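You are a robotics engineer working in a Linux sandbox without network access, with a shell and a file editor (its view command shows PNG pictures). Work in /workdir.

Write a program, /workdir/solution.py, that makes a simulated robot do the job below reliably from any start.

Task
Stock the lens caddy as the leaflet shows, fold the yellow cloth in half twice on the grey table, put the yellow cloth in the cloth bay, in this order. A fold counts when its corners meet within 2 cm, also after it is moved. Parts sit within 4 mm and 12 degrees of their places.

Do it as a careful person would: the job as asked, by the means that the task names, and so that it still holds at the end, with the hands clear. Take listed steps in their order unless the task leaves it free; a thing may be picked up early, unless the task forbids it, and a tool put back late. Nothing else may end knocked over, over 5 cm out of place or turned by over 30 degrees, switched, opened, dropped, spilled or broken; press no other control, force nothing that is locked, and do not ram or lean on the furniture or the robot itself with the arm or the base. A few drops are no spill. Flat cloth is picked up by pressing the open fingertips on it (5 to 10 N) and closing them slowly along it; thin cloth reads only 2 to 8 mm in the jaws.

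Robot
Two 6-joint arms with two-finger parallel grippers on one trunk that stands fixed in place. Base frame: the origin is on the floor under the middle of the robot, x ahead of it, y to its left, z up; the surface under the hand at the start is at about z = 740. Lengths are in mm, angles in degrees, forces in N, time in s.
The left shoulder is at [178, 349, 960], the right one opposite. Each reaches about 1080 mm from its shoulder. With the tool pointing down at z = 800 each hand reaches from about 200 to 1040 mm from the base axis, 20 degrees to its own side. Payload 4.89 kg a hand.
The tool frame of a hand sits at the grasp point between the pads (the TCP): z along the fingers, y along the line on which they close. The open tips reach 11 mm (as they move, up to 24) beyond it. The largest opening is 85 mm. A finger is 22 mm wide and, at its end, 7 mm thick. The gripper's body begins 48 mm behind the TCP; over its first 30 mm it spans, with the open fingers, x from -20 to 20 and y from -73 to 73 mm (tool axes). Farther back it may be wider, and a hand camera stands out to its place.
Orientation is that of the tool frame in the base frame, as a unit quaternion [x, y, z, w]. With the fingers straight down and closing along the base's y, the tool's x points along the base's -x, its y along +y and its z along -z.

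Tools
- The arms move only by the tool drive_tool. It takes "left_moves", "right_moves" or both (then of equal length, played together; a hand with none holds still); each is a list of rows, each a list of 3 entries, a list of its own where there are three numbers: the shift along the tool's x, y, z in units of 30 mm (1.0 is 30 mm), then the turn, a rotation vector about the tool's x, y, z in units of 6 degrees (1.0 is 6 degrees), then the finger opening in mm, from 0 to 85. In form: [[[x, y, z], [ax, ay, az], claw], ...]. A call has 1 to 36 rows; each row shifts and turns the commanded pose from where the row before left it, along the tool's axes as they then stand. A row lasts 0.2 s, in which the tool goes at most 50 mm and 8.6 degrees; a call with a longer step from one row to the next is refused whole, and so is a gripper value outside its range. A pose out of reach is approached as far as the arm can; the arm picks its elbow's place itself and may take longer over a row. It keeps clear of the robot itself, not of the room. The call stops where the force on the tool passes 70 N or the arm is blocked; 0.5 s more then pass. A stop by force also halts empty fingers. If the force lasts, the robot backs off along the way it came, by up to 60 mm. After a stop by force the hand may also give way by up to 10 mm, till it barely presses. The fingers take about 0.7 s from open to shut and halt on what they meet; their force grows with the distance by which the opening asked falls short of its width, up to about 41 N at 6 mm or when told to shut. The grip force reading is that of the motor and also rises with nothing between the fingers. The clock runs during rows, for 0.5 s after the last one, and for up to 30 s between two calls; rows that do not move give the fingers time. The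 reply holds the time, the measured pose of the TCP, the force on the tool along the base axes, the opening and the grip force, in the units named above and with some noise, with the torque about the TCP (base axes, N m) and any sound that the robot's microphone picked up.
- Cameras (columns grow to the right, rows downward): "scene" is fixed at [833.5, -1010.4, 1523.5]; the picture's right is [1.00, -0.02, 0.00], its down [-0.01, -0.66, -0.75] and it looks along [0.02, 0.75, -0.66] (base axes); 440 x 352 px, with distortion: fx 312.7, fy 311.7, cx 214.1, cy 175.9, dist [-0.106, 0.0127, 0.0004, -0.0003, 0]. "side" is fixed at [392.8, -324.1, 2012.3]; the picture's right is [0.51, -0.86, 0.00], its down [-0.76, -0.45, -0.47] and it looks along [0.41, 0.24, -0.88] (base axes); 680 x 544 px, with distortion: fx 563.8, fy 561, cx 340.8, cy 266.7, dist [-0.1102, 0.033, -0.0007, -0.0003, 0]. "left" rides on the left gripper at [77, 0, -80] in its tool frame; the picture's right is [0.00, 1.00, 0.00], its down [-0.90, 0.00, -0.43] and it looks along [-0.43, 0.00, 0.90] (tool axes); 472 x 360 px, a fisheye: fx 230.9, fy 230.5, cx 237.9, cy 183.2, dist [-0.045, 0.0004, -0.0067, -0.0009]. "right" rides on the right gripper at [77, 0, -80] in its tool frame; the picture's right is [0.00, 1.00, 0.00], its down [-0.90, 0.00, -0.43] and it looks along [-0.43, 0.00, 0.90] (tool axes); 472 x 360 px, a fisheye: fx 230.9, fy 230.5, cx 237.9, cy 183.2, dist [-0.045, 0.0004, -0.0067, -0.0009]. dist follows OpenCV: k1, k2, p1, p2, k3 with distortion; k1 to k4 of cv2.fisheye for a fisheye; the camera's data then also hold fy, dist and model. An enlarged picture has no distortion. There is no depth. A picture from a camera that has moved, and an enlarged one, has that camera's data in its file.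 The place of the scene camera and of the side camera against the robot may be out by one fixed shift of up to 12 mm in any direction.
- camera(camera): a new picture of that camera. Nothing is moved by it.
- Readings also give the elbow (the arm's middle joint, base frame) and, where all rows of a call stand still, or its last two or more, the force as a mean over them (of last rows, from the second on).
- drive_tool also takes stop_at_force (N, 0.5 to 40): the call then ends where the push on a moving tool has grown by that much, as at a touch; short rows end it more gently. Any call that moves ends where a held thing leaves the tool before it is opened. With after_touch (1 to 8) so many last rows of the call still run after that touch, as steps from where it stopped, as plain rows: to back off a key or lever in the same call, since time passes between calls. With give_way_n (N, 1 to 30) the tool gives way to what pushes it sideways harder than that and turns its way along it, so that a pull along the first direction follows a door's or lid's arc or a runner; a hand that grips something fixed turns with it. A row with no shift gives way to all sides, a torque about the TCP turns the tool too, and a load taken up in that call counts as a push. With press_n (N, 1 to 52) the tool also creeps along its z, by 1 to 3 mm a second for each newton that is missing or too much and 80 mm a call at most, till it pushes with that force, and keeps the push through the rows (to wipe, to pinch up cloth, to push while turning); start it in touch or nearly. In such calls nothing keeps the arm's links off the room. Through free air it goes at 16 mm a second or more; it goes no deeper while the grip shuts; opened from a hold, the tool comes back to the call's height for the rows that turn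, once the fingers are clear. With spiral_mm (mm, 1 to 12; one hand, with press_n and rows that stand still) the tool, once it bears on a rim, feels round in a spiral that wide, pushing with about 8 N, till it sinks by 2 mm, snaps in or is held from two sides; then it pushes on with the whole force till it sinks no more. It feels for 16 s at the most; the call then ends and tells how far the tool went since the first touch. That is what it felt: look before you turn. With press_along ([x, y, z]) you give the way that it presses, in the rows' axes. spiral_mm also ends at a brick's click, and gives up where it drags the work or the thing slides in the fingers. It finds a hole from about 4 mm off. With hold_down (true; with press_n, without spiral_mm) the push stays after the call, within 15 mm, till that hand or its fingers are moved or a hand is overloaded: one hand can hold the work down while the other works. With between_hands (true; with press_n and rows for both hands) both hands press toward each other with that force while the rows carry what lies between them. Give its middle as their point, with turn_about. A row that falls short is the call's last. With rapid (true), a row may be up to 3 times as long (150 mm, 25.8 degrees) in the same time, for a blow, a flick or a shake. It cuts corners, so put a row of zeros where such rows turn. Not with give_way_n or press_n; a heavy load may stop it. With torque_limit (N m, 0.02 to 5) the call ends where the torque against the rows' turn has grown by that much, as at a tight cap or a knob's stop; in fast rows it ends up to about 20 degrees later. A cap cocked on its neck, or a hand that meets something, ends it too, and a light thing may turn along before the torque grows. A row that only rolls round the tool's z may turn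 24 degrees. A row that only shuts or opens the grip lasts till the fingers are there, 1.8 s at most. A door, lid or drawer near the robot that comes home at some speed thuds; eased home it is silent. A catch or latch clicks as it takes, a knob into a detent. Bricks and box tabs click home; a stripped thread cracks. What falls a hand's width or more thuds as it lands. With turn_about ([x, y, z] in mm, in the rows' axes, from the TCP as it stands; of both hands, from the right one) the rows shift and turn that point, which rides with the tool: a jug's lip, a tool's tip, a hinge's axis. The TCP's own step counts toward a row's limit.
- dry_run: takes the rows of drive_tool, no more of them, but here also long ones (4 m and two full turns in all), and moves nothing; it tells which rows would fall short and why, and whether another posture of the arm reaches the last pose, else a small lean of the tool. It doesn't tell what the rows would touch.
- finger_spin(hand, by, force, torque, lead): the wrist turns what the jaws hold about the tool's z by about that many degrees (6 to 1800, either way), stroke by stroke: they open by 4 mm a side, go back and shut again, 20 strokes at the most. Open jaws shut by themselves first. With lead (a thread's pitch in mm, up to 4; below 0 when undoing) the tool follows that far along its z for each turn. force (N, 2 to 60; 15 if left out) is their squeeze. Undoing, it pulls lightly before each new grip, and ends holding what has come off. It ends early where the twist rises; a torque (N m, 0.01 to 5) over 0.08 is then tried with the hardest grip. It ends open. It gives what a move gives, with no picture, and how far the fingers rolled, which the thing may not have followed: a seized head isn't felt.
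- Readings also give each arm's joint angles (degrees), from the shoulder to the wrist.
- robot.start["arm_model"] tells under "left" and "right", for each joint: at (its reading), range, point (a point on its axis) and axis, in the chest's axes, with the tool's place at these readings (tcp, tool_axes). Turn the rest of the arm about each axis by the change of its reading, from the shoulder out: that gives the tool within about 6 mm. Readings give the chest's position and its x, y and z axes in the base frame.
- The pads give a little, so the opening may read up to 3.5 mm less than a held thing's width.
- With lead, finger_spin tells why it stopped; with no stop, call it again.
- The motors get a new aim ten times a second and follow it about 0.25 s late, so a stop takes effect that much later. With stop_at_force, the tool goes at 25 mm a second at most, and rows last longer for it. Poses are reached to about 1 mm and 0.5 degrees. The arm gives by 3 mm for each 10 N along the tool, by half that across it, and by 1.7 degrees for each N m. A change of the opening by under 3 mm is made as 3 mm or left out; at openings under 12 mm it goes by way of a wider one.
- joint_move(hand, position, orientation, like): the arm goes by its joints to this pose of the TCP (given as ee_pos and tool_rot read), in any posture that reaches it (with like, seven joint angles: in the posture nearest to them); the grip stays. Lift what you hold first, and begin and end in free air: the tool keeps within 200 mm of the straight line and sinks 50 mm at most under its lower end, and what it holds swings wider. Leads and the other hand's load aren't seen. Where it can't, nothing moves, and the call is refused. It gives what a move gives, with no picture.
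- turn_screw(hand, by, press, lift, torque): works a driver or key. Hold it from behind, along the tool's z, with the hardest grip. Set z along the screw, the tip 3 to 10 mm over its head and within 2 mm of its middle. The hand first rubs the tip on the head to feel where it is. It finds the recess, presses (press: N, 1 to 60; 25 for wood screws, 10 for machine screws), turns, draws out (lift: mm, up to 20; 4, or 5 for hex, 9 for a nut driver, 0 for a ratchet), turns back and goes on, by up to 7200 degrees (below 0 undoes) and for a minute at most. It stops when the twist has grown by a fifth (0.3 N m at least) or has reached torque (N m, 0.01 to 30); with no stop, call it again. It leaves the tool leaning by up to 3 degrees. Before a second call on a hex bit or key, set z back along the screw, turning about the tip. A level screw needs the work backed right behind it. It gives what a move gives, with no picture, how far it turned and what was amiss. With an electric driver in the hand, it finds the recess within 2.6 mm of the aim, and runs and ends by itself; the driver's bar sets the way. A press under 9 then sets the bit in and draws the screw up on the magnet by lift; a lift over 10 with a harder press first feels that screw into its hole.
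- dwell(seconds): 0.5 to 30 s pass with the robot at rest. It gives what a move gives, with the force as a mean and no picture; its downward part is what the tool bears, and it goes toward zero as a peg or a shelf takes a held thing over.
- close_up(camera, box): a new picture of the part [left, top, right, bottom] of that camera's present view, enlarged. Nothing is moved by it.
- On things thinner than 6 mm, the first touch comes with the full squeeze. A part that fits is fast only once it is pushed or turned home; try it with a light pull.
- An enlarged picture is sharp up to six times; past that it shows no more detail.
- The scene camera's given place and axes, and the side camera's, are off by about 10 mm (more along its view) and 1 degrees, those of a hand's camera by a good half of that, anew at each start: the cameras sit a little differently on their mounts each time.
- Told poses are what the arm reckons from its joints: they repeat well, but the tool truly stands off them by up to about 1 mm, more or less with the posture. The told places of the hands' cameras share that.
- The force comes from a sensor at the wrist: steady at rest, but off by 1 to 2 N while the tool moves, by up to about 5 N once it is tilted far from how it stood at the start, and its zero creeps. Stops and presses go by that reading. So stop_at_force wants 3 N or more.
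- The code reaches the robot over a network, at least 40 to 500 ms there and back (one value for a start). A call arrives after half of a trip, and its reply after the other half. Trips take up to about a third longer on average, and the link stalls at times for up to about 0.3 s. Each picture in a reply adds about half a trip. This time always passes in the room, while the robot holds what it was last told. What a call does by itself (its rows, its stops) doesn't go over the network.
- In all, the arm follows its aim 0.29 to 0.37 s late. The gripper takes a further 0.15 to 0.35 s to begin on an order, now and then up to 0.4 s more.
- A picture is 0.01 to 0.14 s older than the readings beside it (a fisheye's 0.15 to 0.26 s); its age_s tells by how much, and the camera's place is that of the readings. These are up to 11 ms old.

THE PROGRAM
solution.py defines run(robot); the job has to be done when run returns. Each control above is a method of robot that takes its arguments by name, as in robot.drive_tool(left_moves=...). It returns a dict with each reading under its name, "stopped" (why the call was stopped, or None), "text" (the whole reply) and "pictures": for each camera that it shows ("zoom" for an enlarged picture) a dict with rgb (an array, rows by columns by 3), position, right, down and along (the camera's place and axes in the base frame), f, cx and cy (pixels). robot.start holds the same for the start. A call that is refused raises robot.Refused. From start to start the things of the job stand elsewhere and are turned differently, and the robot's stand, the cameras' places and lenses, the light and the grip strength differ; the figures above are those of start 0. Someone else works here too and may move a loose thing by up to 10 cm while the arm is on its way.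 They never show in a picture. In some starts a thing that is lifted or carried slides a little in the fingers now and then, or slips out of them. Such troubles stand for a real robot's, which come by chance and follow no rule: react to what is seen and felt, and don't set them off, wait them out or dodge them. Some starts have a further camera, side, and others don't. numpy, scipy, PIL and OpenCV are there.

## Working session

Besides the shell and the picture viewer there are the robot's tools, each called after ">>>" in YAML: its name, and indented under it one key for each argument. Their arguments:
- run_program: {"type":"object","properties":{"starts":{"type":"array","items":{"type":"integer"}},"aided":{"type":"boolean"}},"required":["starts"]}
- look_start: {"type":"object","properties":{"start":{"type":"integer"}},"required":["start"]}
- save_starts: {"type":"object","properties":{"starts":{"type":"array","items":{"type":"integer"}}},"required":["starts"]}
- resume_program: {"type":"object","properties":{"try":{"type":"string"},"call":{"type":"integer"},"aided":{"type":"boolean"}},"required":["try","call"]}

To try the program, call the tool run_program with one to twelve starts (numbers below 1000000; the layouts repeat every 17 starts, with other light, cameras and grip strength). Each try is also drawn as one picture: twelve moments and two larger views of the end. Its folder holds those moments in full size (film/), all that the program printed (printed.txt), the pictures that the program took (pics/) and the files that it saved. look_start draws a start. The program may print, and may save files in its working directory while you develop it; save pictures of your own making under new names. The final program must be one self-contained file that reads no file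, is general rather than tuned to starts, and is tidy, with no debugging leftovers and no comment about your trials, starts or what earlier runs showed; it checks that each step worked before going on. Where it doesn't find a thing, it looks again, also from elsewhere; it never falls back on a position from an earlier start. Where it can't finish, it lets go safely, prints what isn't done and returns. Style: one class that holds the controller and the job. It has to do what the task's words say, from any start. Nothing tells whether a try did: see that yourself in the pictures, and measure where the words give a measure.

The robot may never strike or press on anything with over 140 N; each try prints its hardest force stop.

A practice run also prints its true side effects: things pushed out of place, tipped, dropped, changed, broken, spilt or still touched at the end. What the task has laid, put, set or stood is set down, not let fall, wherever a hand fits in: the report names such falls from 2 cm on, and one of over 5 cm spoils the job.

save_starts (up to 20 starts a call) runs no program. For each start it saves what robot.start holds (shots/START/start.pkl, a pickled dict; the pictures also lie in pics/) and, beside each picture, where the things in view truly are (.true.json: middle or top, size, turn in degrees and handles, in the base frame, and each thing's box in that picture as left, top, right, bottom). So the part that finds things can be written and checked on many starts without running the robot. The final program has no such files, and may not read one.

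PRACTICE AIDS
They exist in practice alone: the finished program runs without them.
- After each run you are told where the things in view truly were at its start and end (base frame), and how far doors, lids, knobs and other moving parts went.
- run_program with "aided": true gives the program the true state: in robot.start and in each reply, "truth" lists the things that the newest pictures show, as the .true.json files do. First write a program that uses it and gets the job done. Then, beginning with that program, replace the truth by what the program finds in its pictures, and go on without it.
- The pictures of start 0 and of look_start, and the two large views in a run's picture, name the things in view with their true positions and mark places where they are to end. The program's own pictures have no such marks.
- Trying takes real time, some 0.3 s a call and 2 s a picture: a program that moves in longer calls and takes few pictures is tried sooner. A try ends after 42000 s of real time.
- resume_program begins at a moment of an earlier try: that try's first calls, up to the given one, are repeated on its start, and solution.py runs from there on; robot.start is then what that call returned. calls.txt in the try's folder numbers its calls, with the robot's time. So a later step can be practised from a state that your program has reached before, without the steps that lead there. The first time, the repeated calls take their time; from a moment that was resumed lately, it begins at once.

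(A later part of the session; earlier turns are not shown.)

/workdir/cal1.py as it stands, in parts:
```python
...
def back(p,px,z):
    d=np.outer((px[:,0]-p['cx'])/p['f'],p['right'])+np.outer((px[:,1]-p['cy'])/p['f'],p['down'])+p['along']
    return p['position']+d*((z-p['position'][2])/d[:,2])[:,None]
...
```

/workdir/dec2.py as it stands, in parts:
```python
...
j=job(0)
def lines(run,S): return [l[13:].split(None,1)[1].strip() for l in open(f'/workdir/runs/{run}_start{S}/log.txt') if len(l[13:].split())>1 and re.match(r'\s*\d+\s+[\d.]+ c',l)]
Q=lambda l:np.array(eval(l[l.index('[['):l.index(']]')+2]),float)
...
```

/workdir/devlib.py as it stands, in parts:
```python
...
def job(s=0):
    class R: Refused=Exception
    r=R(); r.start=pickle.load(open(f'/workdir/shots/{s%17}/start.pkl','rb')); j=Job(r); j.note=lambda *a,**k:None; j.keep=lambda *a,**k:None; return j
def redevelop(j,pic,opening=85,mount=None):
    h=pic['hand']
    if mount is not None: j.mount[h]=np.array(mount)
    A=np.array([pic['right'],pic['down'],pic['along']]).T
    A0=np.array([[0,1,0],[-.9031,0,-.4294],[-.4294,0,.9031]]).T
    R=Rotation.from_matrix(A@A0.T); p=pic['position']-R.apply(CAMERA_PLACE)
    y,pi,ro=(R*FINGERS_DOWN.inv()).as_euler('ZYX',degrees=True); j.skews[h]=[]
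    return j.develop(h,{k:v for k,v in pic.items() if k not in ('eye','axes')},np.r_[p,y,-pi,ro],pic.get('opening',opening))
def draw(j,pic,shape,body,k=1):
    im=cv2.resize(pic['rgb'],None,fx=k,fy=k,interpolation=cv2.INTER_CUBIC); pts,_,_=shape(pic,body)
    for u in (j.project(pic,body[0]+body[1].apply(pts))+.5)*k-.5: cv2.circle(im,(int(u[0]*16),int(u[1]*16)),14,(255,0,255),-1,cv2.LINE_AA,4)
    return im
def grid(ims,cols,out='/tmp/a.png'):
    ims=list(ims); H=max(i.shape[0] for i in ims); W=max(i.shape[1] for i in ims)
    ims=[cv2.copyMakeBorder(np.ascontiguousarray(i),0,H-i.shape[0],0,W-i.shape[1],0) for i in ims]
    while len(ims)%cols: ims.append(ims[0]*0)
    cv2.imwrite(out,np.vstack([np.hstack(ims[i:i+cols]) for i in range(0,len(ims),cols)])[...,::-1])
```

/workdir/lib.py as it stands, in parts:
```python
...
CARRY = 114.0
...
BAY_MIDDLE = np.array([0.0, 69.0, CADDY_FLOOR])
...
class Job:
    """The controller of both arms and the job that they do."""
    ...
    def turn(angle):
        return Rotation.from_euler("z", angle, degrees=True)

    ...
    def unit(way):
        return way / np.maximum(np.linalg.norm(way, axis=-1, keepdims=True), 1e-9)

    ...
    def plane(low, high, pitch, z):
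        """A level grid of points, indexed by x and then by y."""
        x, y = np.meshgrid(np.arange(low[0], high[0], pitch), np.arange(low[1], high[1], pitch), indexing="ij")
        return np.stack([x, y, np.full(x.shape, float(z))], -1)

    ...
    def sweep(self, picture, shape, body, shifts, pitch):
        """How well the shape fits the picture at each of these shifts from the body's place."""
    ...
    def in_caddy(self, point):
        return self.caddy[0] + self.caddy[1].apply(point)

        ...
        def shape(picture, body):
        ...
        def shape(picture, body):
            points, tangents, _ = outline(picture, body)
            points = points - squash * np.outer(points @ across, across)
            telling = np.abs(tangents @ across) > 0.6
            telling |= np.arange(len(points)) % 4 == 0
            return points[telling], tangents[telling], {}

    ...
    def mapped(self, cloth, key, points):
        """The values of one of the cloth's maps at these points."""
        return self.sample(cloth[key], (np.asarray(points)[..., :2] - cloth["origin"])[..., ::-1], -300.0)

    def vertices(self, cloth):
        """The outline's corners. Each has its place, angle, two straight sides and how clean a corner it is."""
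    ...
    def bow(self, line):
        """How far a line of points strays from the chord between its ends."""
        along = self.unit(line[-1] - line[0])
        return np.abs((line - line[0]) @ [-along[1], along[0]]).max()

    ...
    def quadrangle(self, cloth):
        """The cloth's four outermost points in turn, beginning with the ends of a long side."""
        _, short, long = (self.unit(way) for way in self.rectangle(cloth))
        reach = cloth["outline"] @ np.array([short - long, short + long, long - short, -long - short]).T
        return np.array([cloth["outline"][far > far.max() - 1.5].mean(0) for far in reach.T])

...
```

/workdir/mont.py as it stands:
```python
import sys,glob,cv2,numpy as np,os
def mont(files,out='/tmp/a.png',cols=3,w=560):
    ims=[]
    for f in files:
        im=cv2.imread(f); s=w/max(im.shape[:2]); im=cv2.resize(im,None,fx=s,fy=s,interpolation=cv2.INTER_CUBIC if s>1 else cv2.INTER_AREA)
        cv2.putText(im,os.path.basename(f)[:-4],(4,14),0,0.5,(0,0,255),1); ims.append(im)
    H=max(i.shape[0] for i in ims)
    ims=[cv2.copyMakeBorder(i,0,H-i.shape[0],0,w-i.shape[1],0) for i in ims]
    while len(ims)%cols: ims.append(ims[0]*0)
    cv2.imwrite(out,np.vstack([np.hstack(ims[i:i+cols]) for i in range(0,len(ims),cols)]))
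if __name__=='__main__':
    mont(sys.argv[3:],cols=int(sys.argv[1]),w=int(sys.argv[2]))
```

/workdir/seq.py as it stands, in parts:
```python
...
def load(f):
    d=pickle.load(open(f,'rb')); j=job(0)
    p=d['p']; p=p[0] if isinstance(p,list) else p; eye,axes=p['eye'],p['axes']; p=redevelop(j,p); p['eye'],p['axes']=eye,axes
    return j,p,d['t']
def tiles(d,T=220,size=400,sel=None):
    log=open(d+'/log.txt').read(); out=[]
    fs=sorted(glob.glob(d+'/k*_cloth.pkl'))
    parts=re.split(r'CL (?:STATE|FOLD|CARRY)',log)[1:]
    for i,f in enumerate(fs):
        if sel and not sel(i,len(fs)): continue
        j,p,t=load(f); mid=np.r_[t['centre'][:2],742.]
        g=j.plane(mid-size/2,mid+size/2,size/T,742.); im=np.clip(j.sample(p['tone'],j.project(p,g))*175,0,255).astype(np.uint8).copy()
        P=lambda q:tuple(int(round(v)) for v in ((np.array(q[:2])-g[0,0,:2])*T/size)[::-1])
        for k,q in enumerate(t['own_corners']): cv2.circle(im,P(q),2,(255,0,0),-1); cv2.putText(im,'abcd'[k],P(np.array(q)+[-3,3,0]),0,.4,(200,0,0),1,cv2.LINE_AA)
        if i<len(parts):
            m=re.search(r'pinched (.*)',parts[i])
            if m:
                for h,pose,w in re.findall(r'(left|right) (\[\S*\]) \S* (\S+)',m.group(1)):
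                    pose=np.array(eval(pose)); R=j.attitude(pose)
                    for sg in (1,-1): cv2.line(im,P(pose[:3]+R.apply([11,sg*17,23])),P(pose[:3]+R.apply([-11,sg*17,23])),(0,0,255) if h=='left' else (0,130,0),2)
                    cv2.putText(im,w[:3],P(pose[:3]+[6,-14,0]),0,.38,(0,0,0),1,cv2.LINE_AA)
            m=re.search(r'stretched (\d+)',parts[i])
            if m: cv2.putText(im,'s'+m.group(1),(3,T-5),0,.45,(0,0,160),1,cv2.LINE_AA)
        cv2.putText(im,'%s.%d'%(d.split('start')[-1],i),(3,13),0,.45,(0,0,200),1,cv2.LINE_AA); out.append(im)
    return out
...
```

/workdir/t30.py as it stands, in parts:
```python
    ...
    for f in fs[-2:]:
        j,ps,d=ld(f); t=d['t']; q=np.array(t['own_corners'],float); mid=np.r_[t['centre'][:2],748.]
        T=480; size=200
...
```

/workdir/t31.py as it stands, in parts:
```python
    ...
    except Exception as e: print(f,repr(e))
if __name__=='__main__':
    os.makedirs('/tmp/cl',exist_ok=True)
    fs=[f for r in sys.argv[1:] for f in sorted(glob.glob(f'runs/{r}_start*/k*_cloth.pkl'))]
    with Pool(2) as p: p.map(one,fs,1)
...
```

```bash
cd /workdir && cat > t32.py <<'E'
from devlib import *
import re,os
from scipy.optimize import minimize
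j=job(0)
def history(f):
    d=os.path.dirname(f); i=sorted(glob.glob(d+'/k*_cloth.pkl')).index(f)
    parts=re.split(r'CL (?:STATE|FOLD|CARRY)',open(d+'/log.txt').read())
    if i>=len(parts): return None,True
    p=parts[i]; folded=any('halve' in q for q in parts[:i+1])
    m=re.findall(r'lay plan \S+ \(array\(\[([^\]]*)\]\), (?:np.float64\()?([-\d.e]+)\)?, (?:np.float64\()?([-\d.e]+)',p)
    if not m or 'laid True' not in p: return None,folded
    e,h,s=m[-1]; return (np.array([float(x) for x in e.split(',')])[:2],float(h),float(s)),folded
def feats(c,v,H):
    p,(u,w)=v['place'],np.array(v['ways']); F={}
    F['square']=np.exp(-((v['angle']-90)/24)**2); F['angle']=v['angle']; F['blunt']=max(0,v['angle']-100); F['acute']=max(0,75-v['angle'])
    F['minrun']=min(v['runs'].min(),150); F['maxrun']=v['runs'].max(); F['full']=np.exp(-((v['runs']-243)/20)**2).max()
    F['rough']=np.log(v['rough']+.004); F['clean']=v['clean']
    g=j.plane((6,6),(56,56),2.,0)[...,:2].reshape(-1,2); g=g[g.sum(1)<70]; P=p+g@np.array([u,w]); P=P[j.mapped(c,'depth',P)>3]
    h=j.mapped(c,'height',P) if len(P) else np.array([10.]); base=np.percentile(c['height'][c['depth']>5],5); h=h-base
    F['hmean']=np.log(max(h.mean(),0)+1); F['hmax']=np.log(max(np.percentile(h,95),0)+1); F['hstd']=np.log(h.std()+.3)
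    o=c['outline']; i=np.linalg.norm(o-p,axis=1).argmin(); rim=[];sh=[];bow=[]
    shade=dict(origin=c['origin'],s=ndimage.gaussian_filter(np.log(c['tone'][...,:2].astype(np.float32).mean(-1)+.05),.7))
    for way in (1,-1):
        s=np.roll(o,-i,0)[::way][10:60]; t=j.unit(s[-1]-s[0]); n=np.array([-t[1],t[0]]); n*=np.sign(j.mapped(c,'depth',s+5*n).mean())
        rim.append(np.median(j.mapped(c,'height',s+6*n))-base); sh.append(np.median(np.abs(j.mapped(shade,'s',s+3*n)-j.mapped(shade,'s',s+8*n)))); bow.append(j.bow(s))
    F['rimmax']=np.log(max(max(rim),0)+1); F['rimmin']=np.log(max(min(rim),0)+1); F['shmax']=np.log(max(sh)+.005); F['bow']=np.log(max(bow)+.5)
    a,b=(j.unit(np.roll(o,k,0)[i]-p) for k in (-7,7)); F['tip']=np.degrees(np.arccos(np.clip(a@b,-1,1)))
    r=np.linalg.norm(o-c['middle'][:2],axis=1); F['rad']=r[i]; F['relrad']=r[i]/r.max(); F['area']=c['area']
    F['far']=np.linalg.norm(o-p,axis=1).max()
    if H:
        e,hd,s=H; way=j.turn(hd).apply([1,0,0])[:2]; side=np.array([-way[1],way[0]]); back=(e-o)@way
        F['trail']=np.exp(-(back.max()-back[i])/40); F['held']=float(min(np.linalg.norm(e+k*s/2*side-p) for k in (1,-1))<65); F['none']=0.
    else: F['trail']=F['held']=0.; F['none']=1.
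    return F
def data():
    R=[]
    for f in sorted(glob.glob('/tmp/cl/*')):
        c=pickle.load(open(f,'rb')); H,folded=history(c['f'])
        if folded or c['area']>.97: continue
        q=np.array(c['t']['own_corners'],float)[:,:2]
        for v in j.vertices(c):
            d=np.linalg.norm(q-v['place'],axis=1); R.append(dict(F=feats(c,v,H),d=d.min(),f=c['f'],p=v['place'],k=d.argmin()))
    return R
def auc(s,y):
    from scipy.stats import rankdata
    r=rankdata(s); n=y.sum(); return (r[y].sum()-n*(n+1)/2)/n/(len(y)-n)
def fit(X,y,l=1.):
    f=lambda w:(np.sum(np.logaddexp(0,X@w[1:]+w[0])-y*(X@w[1:]+w[0]))+l*w[1:]@w[1:]/2)
    return minimize(f,np.zeros(X.shape[1]+1)).x
def cv(X,y,G):
    s=np.zeros(len(y))
    for g in set(G):
        m=G==g; w=fit(X[~m],y[~m]); s[m]=X[m]@w[1:]+w[0]
    return s
if __name__=='__main__':
    R=data(); pickle.dump(R,open('/tmp/R.pkl','wb'))
    y=np.interp([r['d'] for r in R],[15,35],[1,0]); K=list(R[0]['F']); X=np.array([[r['F'][k] for k in K] for r in R]); Z=(X-X.mean(0))/X.std(0)
    G=np.array([hash(r['f'].split('/')[1])%6 for r in R]); print(len(R),len({r['f'] for r in R}),y.mean())
    print({k:round(auc(X[:,i],y>.5),2) for i,k in enumerate(K)})
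    S=[]
    for n in range(8):
        sc={i:cv(Z[:,S+[i]],y,G) for i in range(len(K)) if i not in S}
        i=min(sc,key=lambda i:np.sum(np.logaddexp(0,sc[i])-y*sc[i])); S.append(i); print(K[i],round(auc(sc[i],y>.5),3),round(np.mean(np.logaddexp(0,sc[i])-y*sc[i]),3),fit(Z[:,S],y).round(2))
E
time python3 t32.py
```

```text
669 141 0.5659504027802699
{'square': np.float64(0.73), 'angle': np.float64(0.26), 'blunt': np.float64(0.27), 'acute': np.float64(0.53), 'minrun': np.float64(0.7), 'maxrun': np.float64(0.69), 'full': np.float64(0.72), 'rough': np.float64(0.37), 'clean': np.float64(0.78), 'hmean': np.float64(0.32), 'hmax': np.float64(0.35), 'hstd': np.float64(0.39), 'rimmax': np.float64(0.29), 'rimmin': np.float64(0.43), 'shmax': np.float64(0.29), 'bow': np.float64(0.35), 'tip': np.float64(0.13), 'rad': np.float64(0.74), 'relrad': np.float64(0.74), 'area': np.float64(0.66), 'far': np.float64(0.71), 'trail': np.float64(0.58), 'held': np.float64(0.58), 'none': np.float64(0.41)}
tip 0.856 0.499 [ 0.32 -1.62]
full 0.901 0.436 [ 0.44 -1.45  0.97]
acute 0.908 0.42 [ 0.46 -1.52  0.99  0.55]
rimmax 0.914 0.409 [ 0.47 -1.5   0.87  0.59 -0.47]
relrad 0.914 0.403 [ 0.48 -1.65  0.98  0.58 -0.47 -0.33]
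clean 0.92 0.395 [ 0.5  -1.57  0.7   0.62 -0.44 -0.39  0.58]
bow 0.917 0.39 [ 0.51 -1.54  0.79  0.6  -0.48 -0.41  0.78  0.38]
minrun 0.917 0.39 [ 0.52 -1.55  0.87  0.58 -0.47 -0.39  0.84  0.29 -0.23]
real	0m8.825s
user	0m8.750s
sys	0m0.194s
```

```bash
cd /workdir && python3 - <<'E'
import re
s=open('t32.py').read()
s=s.replace("    r=np.linalg.norm(o-c['middle']","""    for k in (4,6,9,13):
        A=np.degrees(np.arccos(np.clip(np.sum(j.unit(np.roll(o,k,0)-o)*j.unit(np.roll(o,-k,0)-o),-1),-1,1))); F['tip%d'%k]=np.roll(A,-i+8)[:17].min(); F['tipc%d'%k]=np.clip(F['tip%d'%k],100,150)
    F['tiph']=np.log(1+max(0,float(j.mapped(c,'height',(p+8*j.unit(u+w))[None])[0])-base))
    r=np.linalg.norm(o-c['middle']""")
open('t32.py','w').write(s)
E
python3 t32.py | cut -c1-1200
```

```text
669 141 0.5659504027802699
{'square': np.float64(0.73), 'angle': np.float64(0.26), 'blunt': np.float64(0.27), 'acute': np.float64(0.53), 'minrun': np.float64(0.7), 'maxrun': np.float64(0.69), 'full': np.float64(0.72), 'rough': np.float64(0.37), 'clean': np.float64(0.78), 'hmean': np.float64(0.32), 'hmax': np.float64(0.35), 'hstd': np.float64(0.39), 'rimmax': np.float64(0.29), 'rimmin': np.float64(0.43), 'shmax': np.float64(0.29), 'bow': np.float64(0.35), 'tip': np.float64(0.13), 'tip4': np.float64(0.13), 'tipc4': np.float64(0.13), 'tip6': np.float64(0.13), 'tipc6': np.float64(0.13), 'tip9': np.float64(0.14), 'tipc9': np.float64(0.14), 'tip13': np.float64(0.15), 'tipc13': np.float64(0.15), 'tiph': np.float64(0.32), 'rad': np.float64(0.74), 'relrad': np.float64(0.74), 'area': np.float64(0.66), 'far': np.float64(0.71), 'trail': np.float64(0.58), 'held': np.float64(0.58), 'none': np.float64(0.41)}
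tipc6 0.868 0.466 [ 0.34 -1.7 ]
full 0.91 0.412 [ 0.43 -1.6   1.01]
clean 0.92 0.401 [ 0.46 -1.55  0.71  0.56]
rimmax 0.923 0.394 [ 0.48 -1.54  0.65  0.53 -0.39]
acute 0.925 0.39 [ 0.49 -1.5   0.61  0.6  -0.4   0.38]
relrad 0.924 0.386 [ 0.52 -1.59  0.68  0.67 -0.39  0.46 -0.34]
bow 0.922 0.384 [ 0.52 -1.57  0.74  0.81 -0.41  0.44 -0.35  0.27]
tip 0.921 0.383 [ 0.52 -1.13  0.77  0.78 -0.43  0.44 -0.41  0.31 -0.53]
```

```bash
cd /workdir && ls runs/010_start1/pics | head -20; python3 mont.py 4 480 runs/010_start{1,2,4,6}/pics/00{2,5}_right.png runs/010_start{7,8}/pics/00{2,5}_right.png; python3 - <<'E'
import json,glob
for s in (0,1,2,5):
    T={}
    for f in glob.glob(f'/workdir/shots/{s}/pics/*.true.json'):
        for t in json.load(open(f))['things']: T[t['name']]=t
    if s==0: print(list(T))
    for n in T:
        if 'leaf' in n or 'table' in n: print(s,{k:v for k,v in T[n].items() if k!='box'})
E
```

```text
000_left.json
000_left.png
000_right.json
000_right.png
000_scene.json
000_scene.png
000_side.json
000_side.png
002_right.json
002_right.png
005_right.json
005_right.png
009_left.json
009_left.png
011_left.json
011_left.png
014_left.json
014_left.png
016_left.json
016_left.png
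['lens caddy', 'spare lens', 'air blower', 'wipes tin', 'lens fluid bottle', 'swab tube', 'lens brush', 'inspection torch', 'yellow cloth', 'grey table', 'cloth bay']
0 {'name': 'grey table', 'top': [849.0, -55.0, 740.0], 'size': [1170.0, 484.0], 'yaw': -90.0}
1 {'name': 'grey table', 'top': [699.0, -155.0, 740.0], 'size': [1170.0, 484.0], 'yaw': -90.0}
2 {'name': 'grey table', 'top': [749.0, -155.0, 740.0], 'size': [1170.0, 484.0], 'yaw': -90.0}
2 {'name': 'leaflet', 'centre': [893.0, -525.0, 873.0], 'size': [420.0, 193.0, 265.0], 'yaw': -90.0, 'tilt': 0, 'foot_top_z': [740.0, 1005.0]}
5 {'name': 'grey table', 'top': [799.0, -155.0, 740.0], 'size': [1170.0, 484.0], 'yaw': -90.0}
5 {'name': 'leaflet', 'centre': [943.0, -525.0, 873.0], 'size': [420.0, 193.0, 265.0], 'yaw': -90.0, 'tilt': 0, 'foot_top_z': [740.0, 1005.0]}[ WARN:0@0.031] global loadsave.cpp:275 findDecoder imread_('runs/010_start2/pics/005_right.png'): can't open/read file: check file path/integrity
Traceback (most recent call last):
  File "/workdir/mont.py", line 12, in <module>
    mont(sys.argv[3:],cols=int(sys.argv[1]),w=int(sys.argv[2]))
    ~~~~^^^^^^^^^^^^^^^^^^^^^^^^^^^^^^^^^^^^^^^^^^^^^^^^^^^^^^^
  File "/workdir/mont.py", line 5, in mont
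    im=cv2.imread(f); s=w/max(im.shape[:2]); im=cv2.resize(im,None,fx=s,fy=s,interpolation=cv2.INTER_CUBIC if s>1 else cv2.INTER_AREA)
                              ^^^^^^^^
AttributeError: 'NoneType' object has no attribute 'shape'
```

View /tmp/a.png

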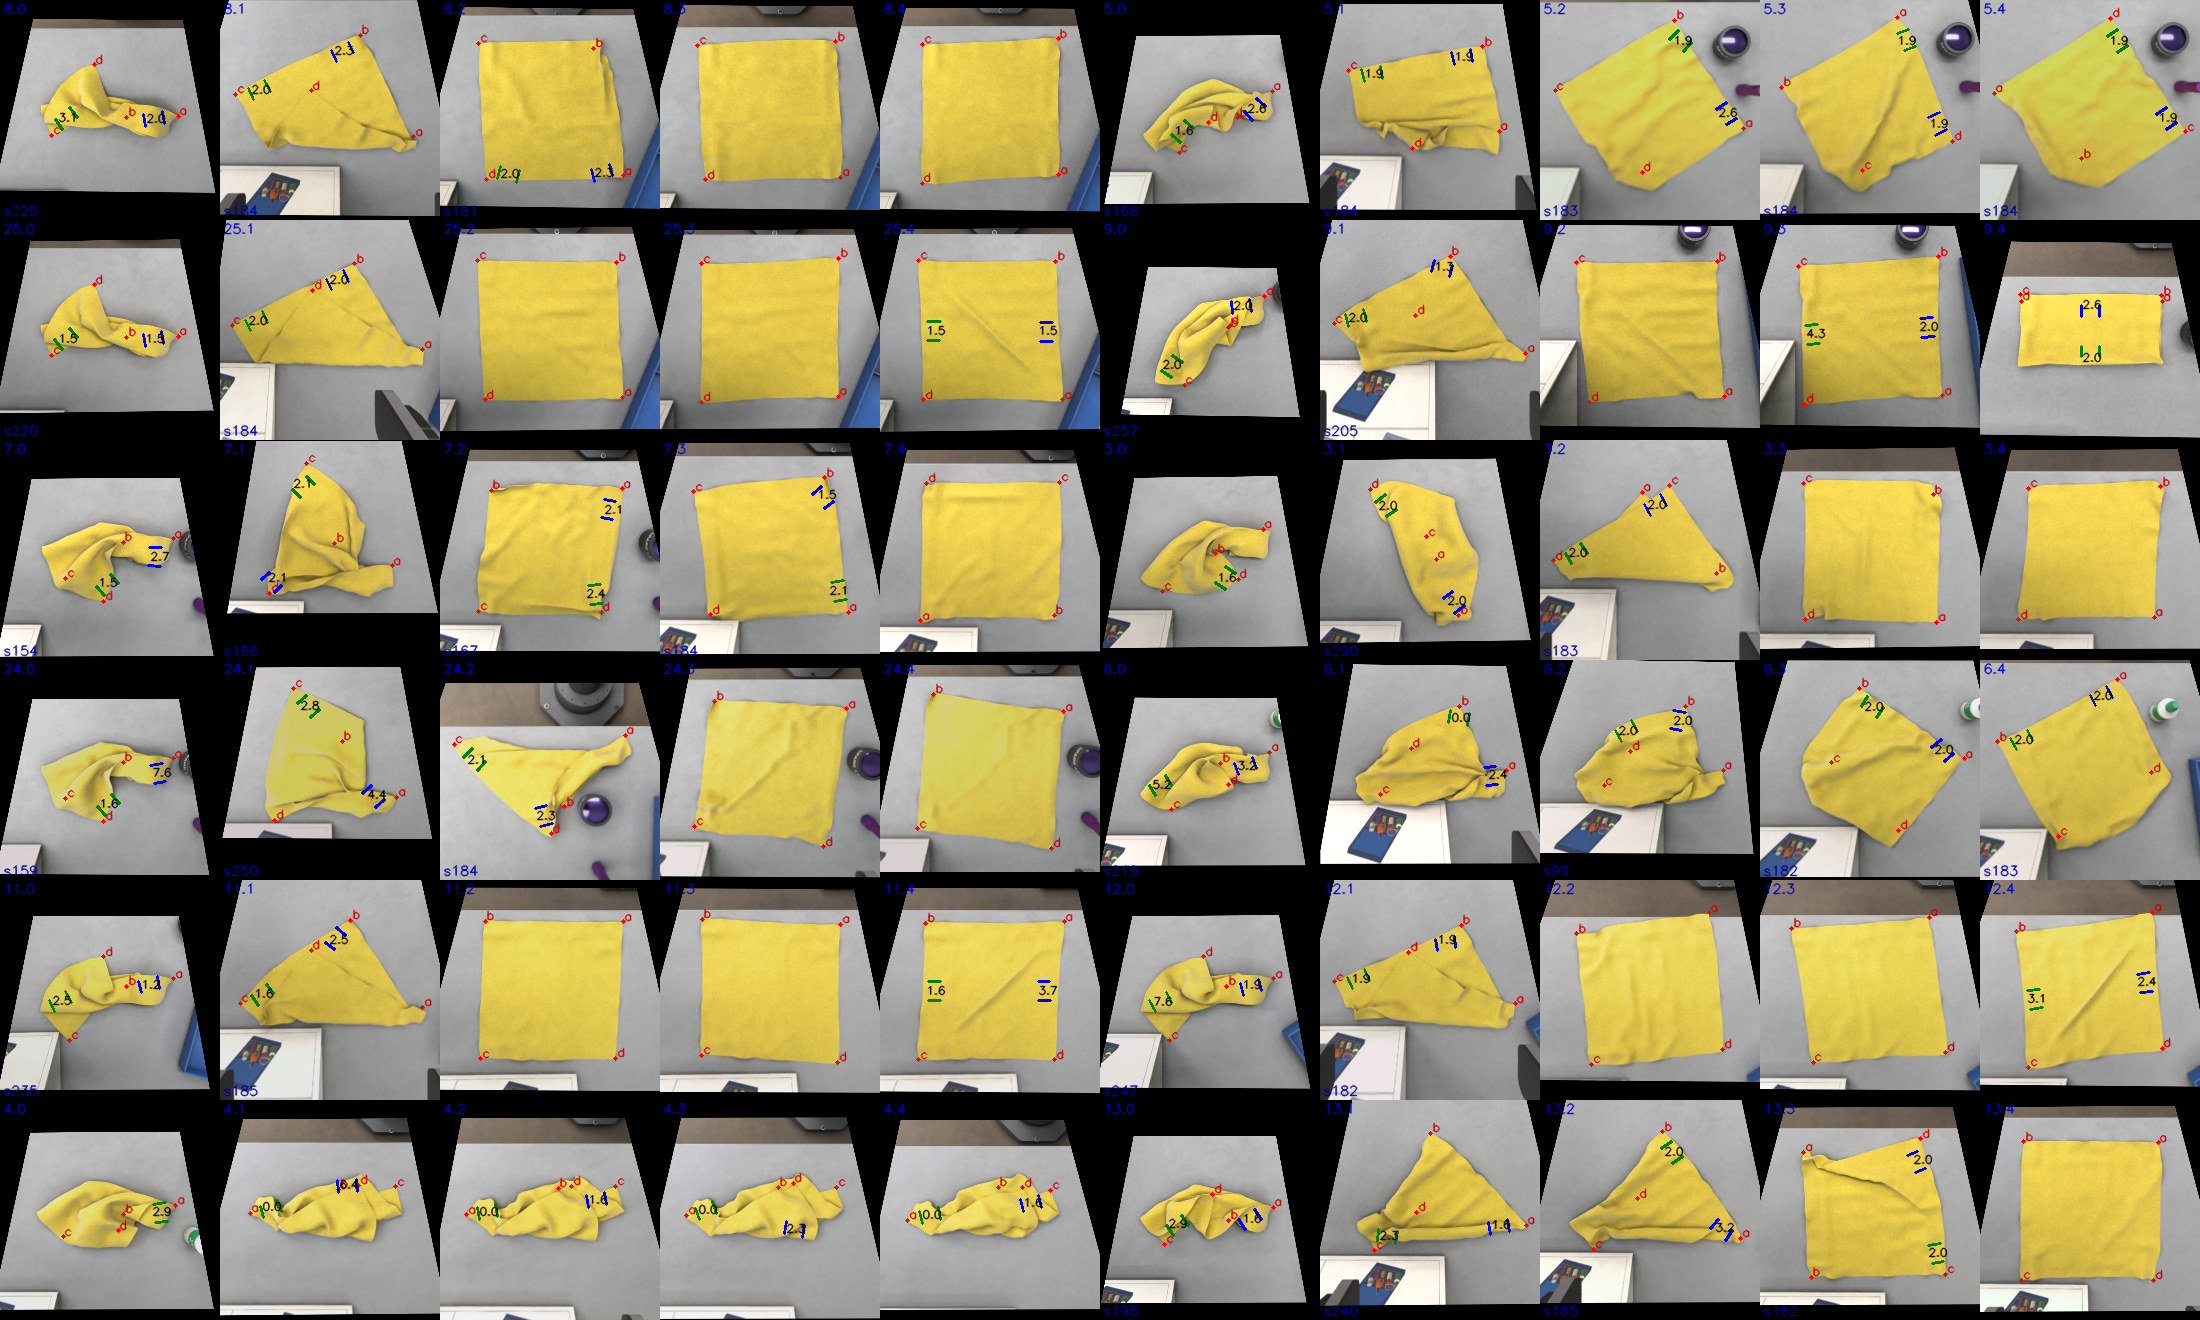

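```bash
cd /workdir && F=""; for s in 1 2 4 6; do F="$F $(ls runs/010_start$s/pics/*_right.png | sed -n 2,3p)"; done; python3 mont.py 4 440 $F && cat runs/010_start1/pics/002_right.json | head -c 900; ls -d runs/0{08,09,10}*
```

```text
{"position": [488.3, -400.7, 1153.2], "right": [-0.0001, 1.0, -0.0004], "down": [0.9027, 0.0003, 0.4301], "along": [0.4301, -0.0003, -0.9027], "f": 230.9, "cx": 237.9, "cy": 183.2, "fy": 230.5, "dist": [-0.045, 0.0004, -0.0067, -0.0009], "model": "fisheye", "age_s": 0.263}runs/008_start0
runs/008_start3
runs/008_start5
runs/008_start7
runs/009_start0
runs/009_start1
runs/009_start2
runs/009_start4
runs/009_start5
runs/009_start6
runs/010_start1
runs/010_start2
runs/010_start4
runs/010_start6
runs/010_start7
runs/010_start8
```

View /tmp/a.png

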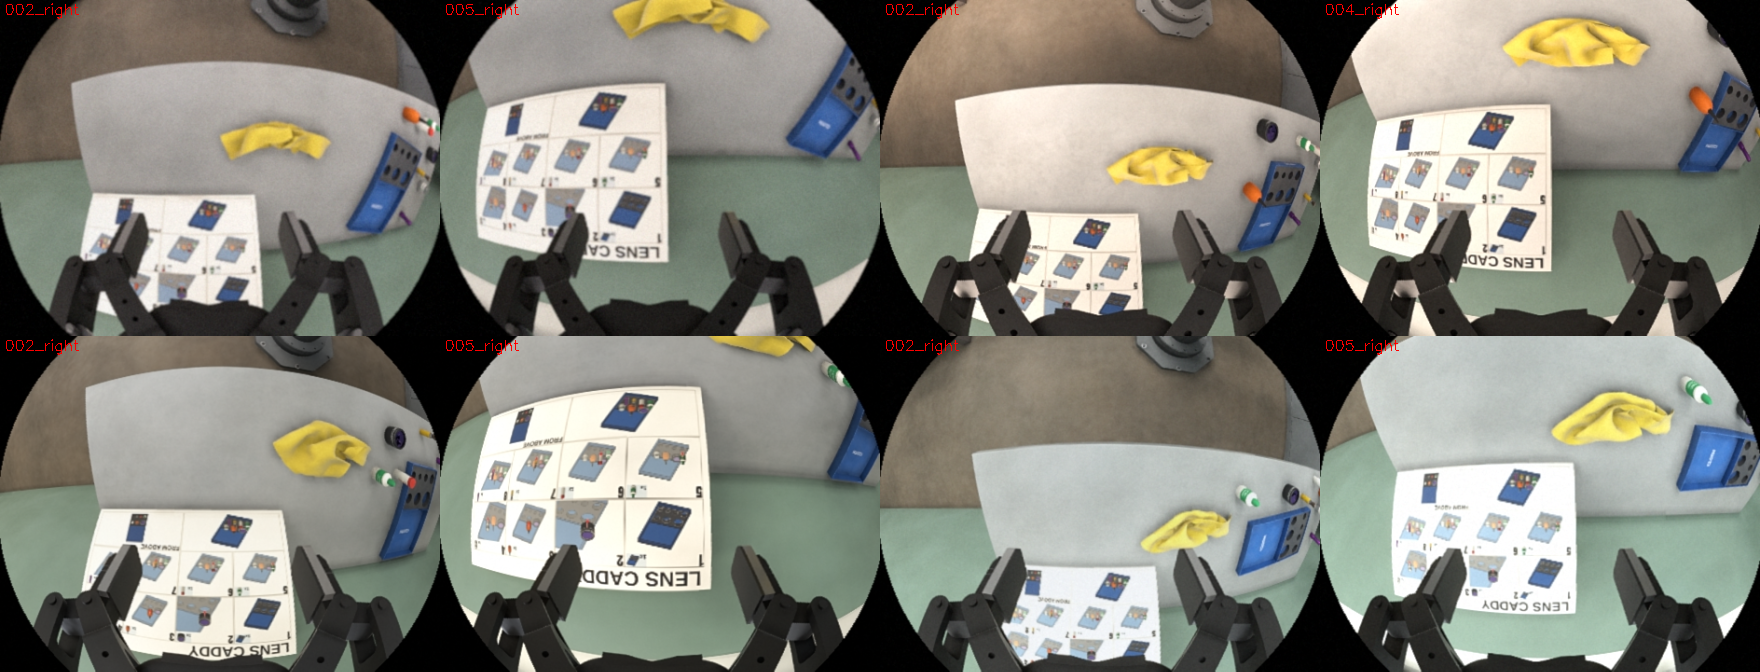

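```bash
cd /workdir && cat > t33.py <<'E'
from devlib import *
import json,time
def pic(j,f):
    p=json.load(open(f[:-3]+'json')); p={k:(np.array(v) if isinstance(v,list) else v) for k,v in p.items()}
    p['rgb']=cv2.imread(f)[...,::-1].copy(); p['hand']=f.split('_')[-1][:-4]; return redevelop(j,p)
def truth(s):
    T={}
    for f in glob.glob(f'/workdir/shots/{s%17}/pics/*.true.json'):
        for t in json.load(open(f))['things']: T[t['name']]=t
    return T
def mk(D,H=265,z0=2):
    C=np.array([[0,-210,z0],[0,210,z0],[D,210,H],[D,-210,H]],float)
    P=np.concatenate([np.linspace(a,b,22)[1:-1] for a,b in zip(C,np.roll(C,-1,0))]); T=np.repeat(Job.unit(np.roll(C,-1,0)-C),20,0)
    return lambda picture,body:(P,T,{})
if __name__=='__main__':
  ims=[]
  for d in sorted(glob.glob('runs/0{08}_*')+glob.glob('runs/009_*')+glob.glob('runs/010_*')):
    s=int(d.split('start')[1]); j=job(s); tc=np.array(truth(s)['grey table']['top'])
    ps=[pic(j,f) for f in sorted(glob.glob(d+'/pics/*_right.png'))[1:3]]
    body=(tc+[47,-370,0],Rotation.identity()); sh=j.plane((-40,-40),(41,41),4.,0).reshape(-1,3); out=[]
    for D in range(60,200,10):
        sc=sum(j.sweep(p,mk(D),body,sh,4.) for p in ps)/2; out.append((round(sc.max(),2),D,sh[sc.argmax()][:2].tolist()))
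    b=max(out); print(d,b); ims.append(draw(j,ps[-1],mk(b[1]),(body[0]+np.r_[b[2],0],body[1])))
  grid(ims[-4:],4)
E
python3 t33.py
```

```text
runs/009_start0 (np.float64(0.43), 140, [0.0, -12.0])
runs/009_start1 (np.float64(0.5), 160, [8.0, -8.0])
runs/009_start2 (np.float64(0.5), 140, [4.0, 4.0])
runs/009_start4 (np.float64(0.58), 150, [-8.0, -4.0])
runs/009_start5 (np.float64(0.43), 160, [0.0, -4.0])
runs/009_start6 (np.float64(0.44), 150, [8.0, 0.0])
runs/010_start1 (np.float64(0.5), 150, [8.0, -8.0])
runs/010_start2 (np.float64(0.49), 150, [4.0, 0.0])
runs/010_start4 (np.float64(0.57), 150, [-4.0, -4.0])
runs/010_start6 (np.float64(0.44), 150, [8.0, 0.0])
runs/010_start7 (np.float64(0.6), 140, [4.0, 4.0])
runs/010_start8 (np.float64(0.47), 140, [0.0, 0.0])
```

View /tmp/a.png

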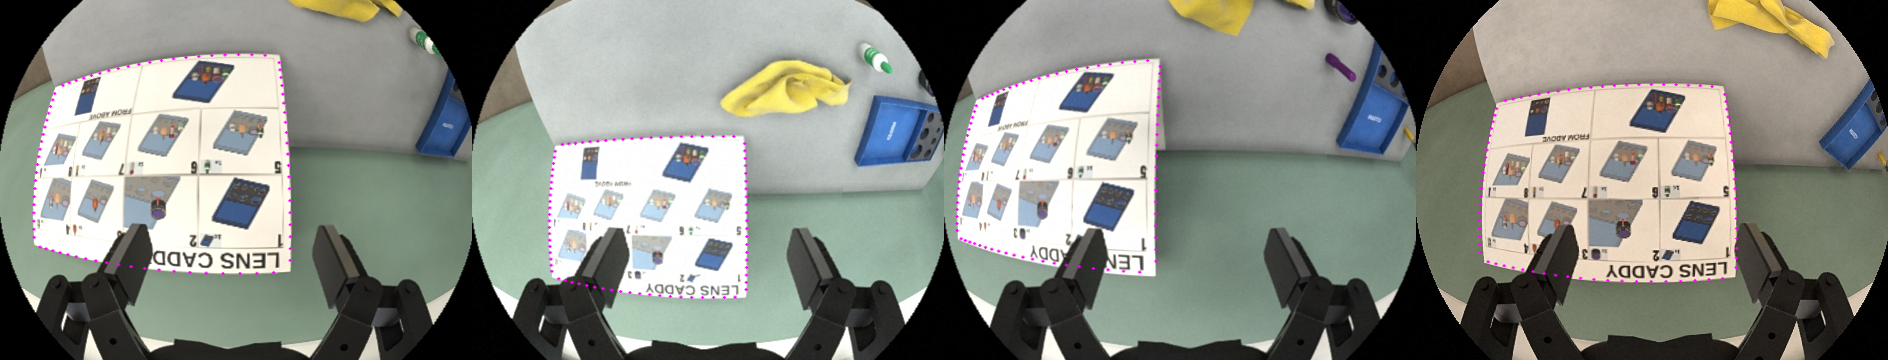

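```bash
cd /workdir && cat > t34.py <<'E'
from t33 import *
ims=[]
for s in range(17):
    T=truth(s); j=job(s); tc=np.array(T['grey table']['top']); cd=T['lens caddy']; j.caddy=np.r_[cd['centre'][:2],740.],j.turn(cd['yaw'])
    im=np.full((170,330,3),255,np.uint8); P=lambda p:(int((tc[1]+620-p[1])/3.8),int((tc[0]+300-p[0])/3.8))
    poly=lambda pts,c:cv2.polylines(im,[np.array([P(p) for p in pts])],True,c,1)
    poly([tc+[a*242,b*585,0] for a,b in((1,1),(1,-1),(-1,-1),(-1,1))],(0,0,0))
    poly(j.in_caddy([[91,158,0],[-91,158,0],[-91,-158,0],[91,-158,0]]),(0,0,0)); poly(j.in_caddy([[87,154,0],[-87,154,0],[-87,-16,0],[87,-16,0]]),(0,0,255))
    poly([tc+[a,b,0] for a,b in((47,-160),(240,-160),(240,-580),(47,-580))],(200,150,0)); cv2.line(im,P([tc[0]-300,0]),P([tc[0]+300,0]),(200,200,200))
    b=j.in_caddy(BAY_MIDDLE); cv2.putText(im,'%d x%d y%d yaw%d'%(s,b[0],b[1],cd['yaw']),(150,160),0,.42,(200,0,0)); ims.append(im)
grid(ims,5)
E
python3 t34.py
```

```text
(no output)
```

View /tmp/a.png

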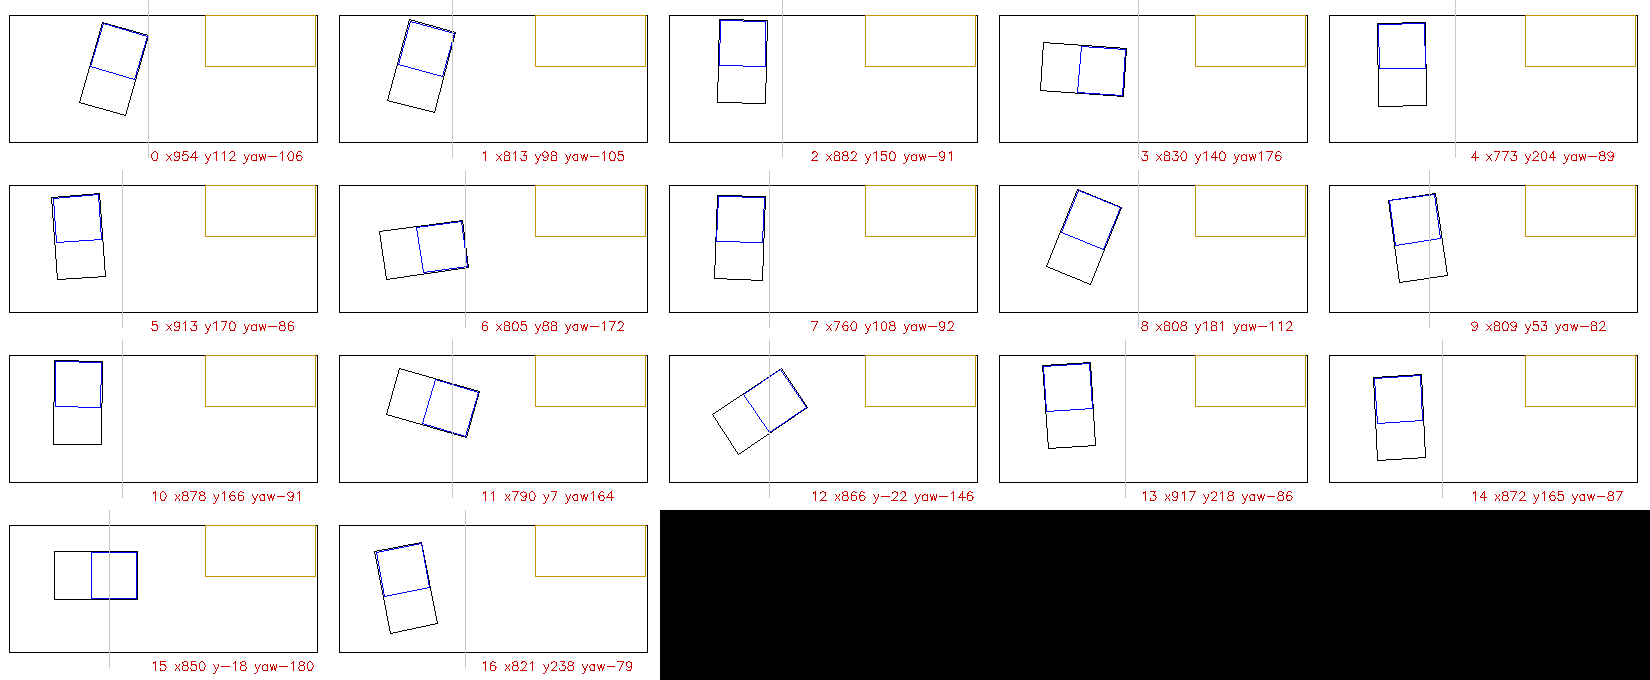

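```bash
cd /workdir && cat > t35.py <<'E'
from t32 import *
R=pickle.load(open('/tmp/R.pkl','rb')); y=np.interp([r['d'] for r in R],[15,35],[1,0]); G=np.array([hash(r['f'].split('/')[1])%6 for r in R])
for K in (['tipc6','full','clean','acute','hmean'],['tipc6','full','clean','acute'],['tipc6','full','clean']):
    X=np.array([[r['F'][k] for k in K] for r in R]); Z=(X-X.mean(0))/X.std(0); w=fit(Z,y); s=cv(Z,y,G); b=w[1:]/X.std(0)
    print(K,round(auc(s,y>.5),3),np.mean(np.logaddexp(0,s)-y*s).round(3),w[0]-b@X.mean(0),b.round(3).tolist())
def ideal(c):
    C=j.quadrangle(c); L=[]
    for a,b in zip(C,np.roll(C,-1,0)):
        al=j.unit(b-a); n=np.array([-al[1],al[0]]); u,v=((c['outline']-a)@np.array([al,n]).T).T; u=u/np.linalg.norm(b-a)
        m=(u>.1)&(u<.9)&(np.abs(v)<35); k,o=np.polyfit(u[m],v[m],1); L.append(np.cross(np.r_[a+o*n,1],np.r_[b+(o+k)*n,1]))
    P=np.cross(L,np.roll(L,1,0)); return P[:,:2]/P[:,2:]
D=lambda C:np.linalg.norm(C[:2]-C[2:],axis=1)
for f in sorted(glob.glob('/tmp/cl/*041*')):
    c=pickle.load(open(f,'rb'))
    if c['area']<.9: continue
    C=j.quadrangle(c); I=ideal(c); q=np.array(c['t']['own_corners'],float); Q=q[[np.linalg.norm(q[:,:2]-p,axis=1).argmin() for p in I]]
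    print(f[17:-10].ljust(13),'%.2f'%c['area'],'dd out %3d ideal %3d true %3d'%tuple(np.diff(D(x))[0] for x in (C,I,Q[:,:2])),'sides',np.linalg.norm(I-np.roll(I,1,0),axis=1).astype(int),'tuck',-j.mapped(c,'depth',I).astype(int),'true off',np.linalg.norm(Q-np.c_[I,[741]*4],axis=1).astype(int),'bow',int(np.abs(j.mapped(c,'depth',np.linspace(I,np.roll(I,1,0),20)[2:-2])).max()))
E
python3 t35.py
```

```text
['tipc6', 'full', 'clean', 'acute', 'hmean'] 0.925 0.395 12.50028632026099 [-0.099, 1.564, 1.818, 0.096, -0.451]
['tipc6', 'full', 'clean', 'acute'] 0.922 0.396 11.34164844721378 [-0.098, 1.685, 1.917, 0.09]
['tipc6', 'full', 'clean'] 0.921 0.4 11.704634261874 [-0.1, 1.767, 1.732]
start11_k008  1.01 dd out -11 ideal -14 true -15 sides [251 248 249 251] tuck [0 3 5 0] true off [1 2 3 3] bow 3
start11_k009  0.99 dd out  15 ideal  20 true  11 sides [247 250 249 246] tuck [ 1  2 -3  1] true off [1 3 5 5] bow 3
start11_k010  0.99 dd out  19 ideal  22 true  23 sides [245 248 248 246] tuck [-1  2 -1 -3] true off [3 1 5 4] bow 4
start12_k008  0.99 dd out   8 ideal  14 true  10 sides [248 245 245 255] tuck [2 6 3 6] true off [2 6 8 5] bow 5
start12_k009  0.98 dd out -25 ideal -24 true -22 sides [245 247 245 249] tuck [ 3  1 -1  2] true off [8 2 3 2] bow 4
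start12_k010  0.97 dd out  21 ideal  27 true  22 sides [241 246 245 245] tuck [-1  1 -3 -1] true off [7 3 6 4] bow 5
start13_k014  1.00 dd out  -8 ideal  -8 true  -6 sides [249 250 242 255] tuck [1 6 7 4] true off [ 5 11  7  3] bow 5
start13_k015  0.99 dd out  21 ideal  24 true  22 sides [250 244 246 251] tuck [-2 -1  3  3] true off [5 4 3 3] bow 4
start13_k016  0.98 dd out -18 ideal -22 true -16 sides [248 243 244 249] tuck [ 0 -3  0  1] true off [6 6 3 1] bow 6
start24_k012  0.95 dd out -16 ideal -20 true -18 sides [247 244 242 238] tuck [4 5 4 5] true off [ 3 14  8 13] bow 7
start24_k013  0.98 dd out  18 ideal  22 true  12 sides [246 247 244 244] tuck [ 1  1 -2  6] true off [ 1  5  3 15] bow 4
start24_k014  0.97 dd out -26 ideal -27 true -28 sides [242 242 246 244] tuck [-2 -2  0  2] true off [ 4  5  4 14] bow 5
start25_k008  1.02 dd out -17 ideal -17 true -15 sides [246 252 254 250] tuck [0 2 1 0] true off [5 3 0 2] bow 2
start25_k009  0.99 dd out  13 ideal  19 true  14 sides [248 247 247 247] tuck [-3  0 -2  2] true off [5 2 3 0] bow 2
start25_k010  1.01 dd out -18 ideal -16 true -16 sides [251 251 247 247] tuck [-2 -2 -1  0] true off [4 3 2 1] bow 3
start3_k009   0.98 dd out  14 ideal   0 true  25 sides [244 256 240 249] tuck [17  0  3  5] true off [27  2  4  7] bow 4
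start3_k010   0.94 dd out -26 ideal -39 true -24 sides [236 245 243 241] tuck [ 8 -3  1  3] true off [10  5  2  7] bow 5
start3_k011   0.98 dd out  28 ideal  23 true  23 sides [242 248 250 241] tuck [-4 -2  5  1] true off [ 6 11  6  6] bow 5
start5_k009   0.95 dd out -38 ideal -22 true -65 sides [237 238 250 255] tuck [  1 300  10   3] true off [ 9 53  9  6] bow 9
start5_k012   0.90 dd out  -2 ideal  17 true -41 sides [239 224 230 256] tuck [ 1 19  2 11] true off [ 4 57  2 11] bow 12
start5_k015   0.95 dd out -44 ideal -10 true -93 sides [238 252 242 245] tuck [  2 300   3  -1] true off [13 82  2  2] bow 20
start5_k018   0.95 dd out  26 ideal -14 true  28 sides [253 220 246 264] tuck [  1  -5 300   5] true off [ 2 15 57  5] bow 18
start6_k012   0.93 dd out   4 ideal  14 true  18 sides [228 241 246 253] tuck [ 19 300   1   7] true off [55 47  4  6] bow 15
start6_k015   1.01 dd out   3 ideal   0 true   2 sides [251 255 246 251] tuck [6 2 5 4] true off [7 2 4 3] bow 3
start6_k016   0.97 dd out -21 ideal -24 true -21 sides [245 243 243 246] tuck [ 0 -2  2  0] true off [2 3 0 0] bow 5
start7_k012   0.98 dd out -22 ideal -10 true -31 sides [249 241 249 249] tuck [ 4  9  0 10] true off [ 5 11  1 18] bow 5
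start7_k016   0.98 dd out  16 ideal   8 true  23 sides [244 247 242 252] tuck [ 3 -1  5  3] true off [14  6  8  4] bow 5
start7_k017   0.98 dd out -15 ideal -25 true  -4 sides [247 243 246 245] tuck [ 3 -3 -1 -1] true off [17  7 12  5] bow 4
start7_k018   1.00 dd out -19 ideal -16 true -28 sides [251 249 246 246] tuck [-1 -2 -2  1] true off [ 4 12  3 16] bow 4
start8_k008   0.98 dd out -30 ideal -31 true -48 sides [252 257 250 232] tuck [7 3 4 8] true off [10  3  2 25] bow 4
start8_k011   1.01 dd out  -8 ideal  -3 true  -8 sides [251 253 248 250] tuck [4 5 3 6] true off [4 4 2 5] bow 4
start8_k012   0.99 dd out  17 ideal  22 true  17 sides [247 248 252 245] tuck [0 3 0 2] true off [1 1 1 1] bow 3
start8_k013   1.00 dd out -17 ideal -17 true -17 sides [246 244 250 252] tuck [-1 -1  1  0] true off [2 2 2 0] bow 4
start9_k008   0.99 dd out -15 ideal -14 true -16 sides [239 245 250 251] tuck [-2  1  3 -1] true off [6 3 2 6] bow 8
start9_k009   1.00 dd out  12 ideal  17 true  10 sides [249 248 248 247] tuck [-3  1 -2 -1] true off [5 1 4 4] bow 4
```

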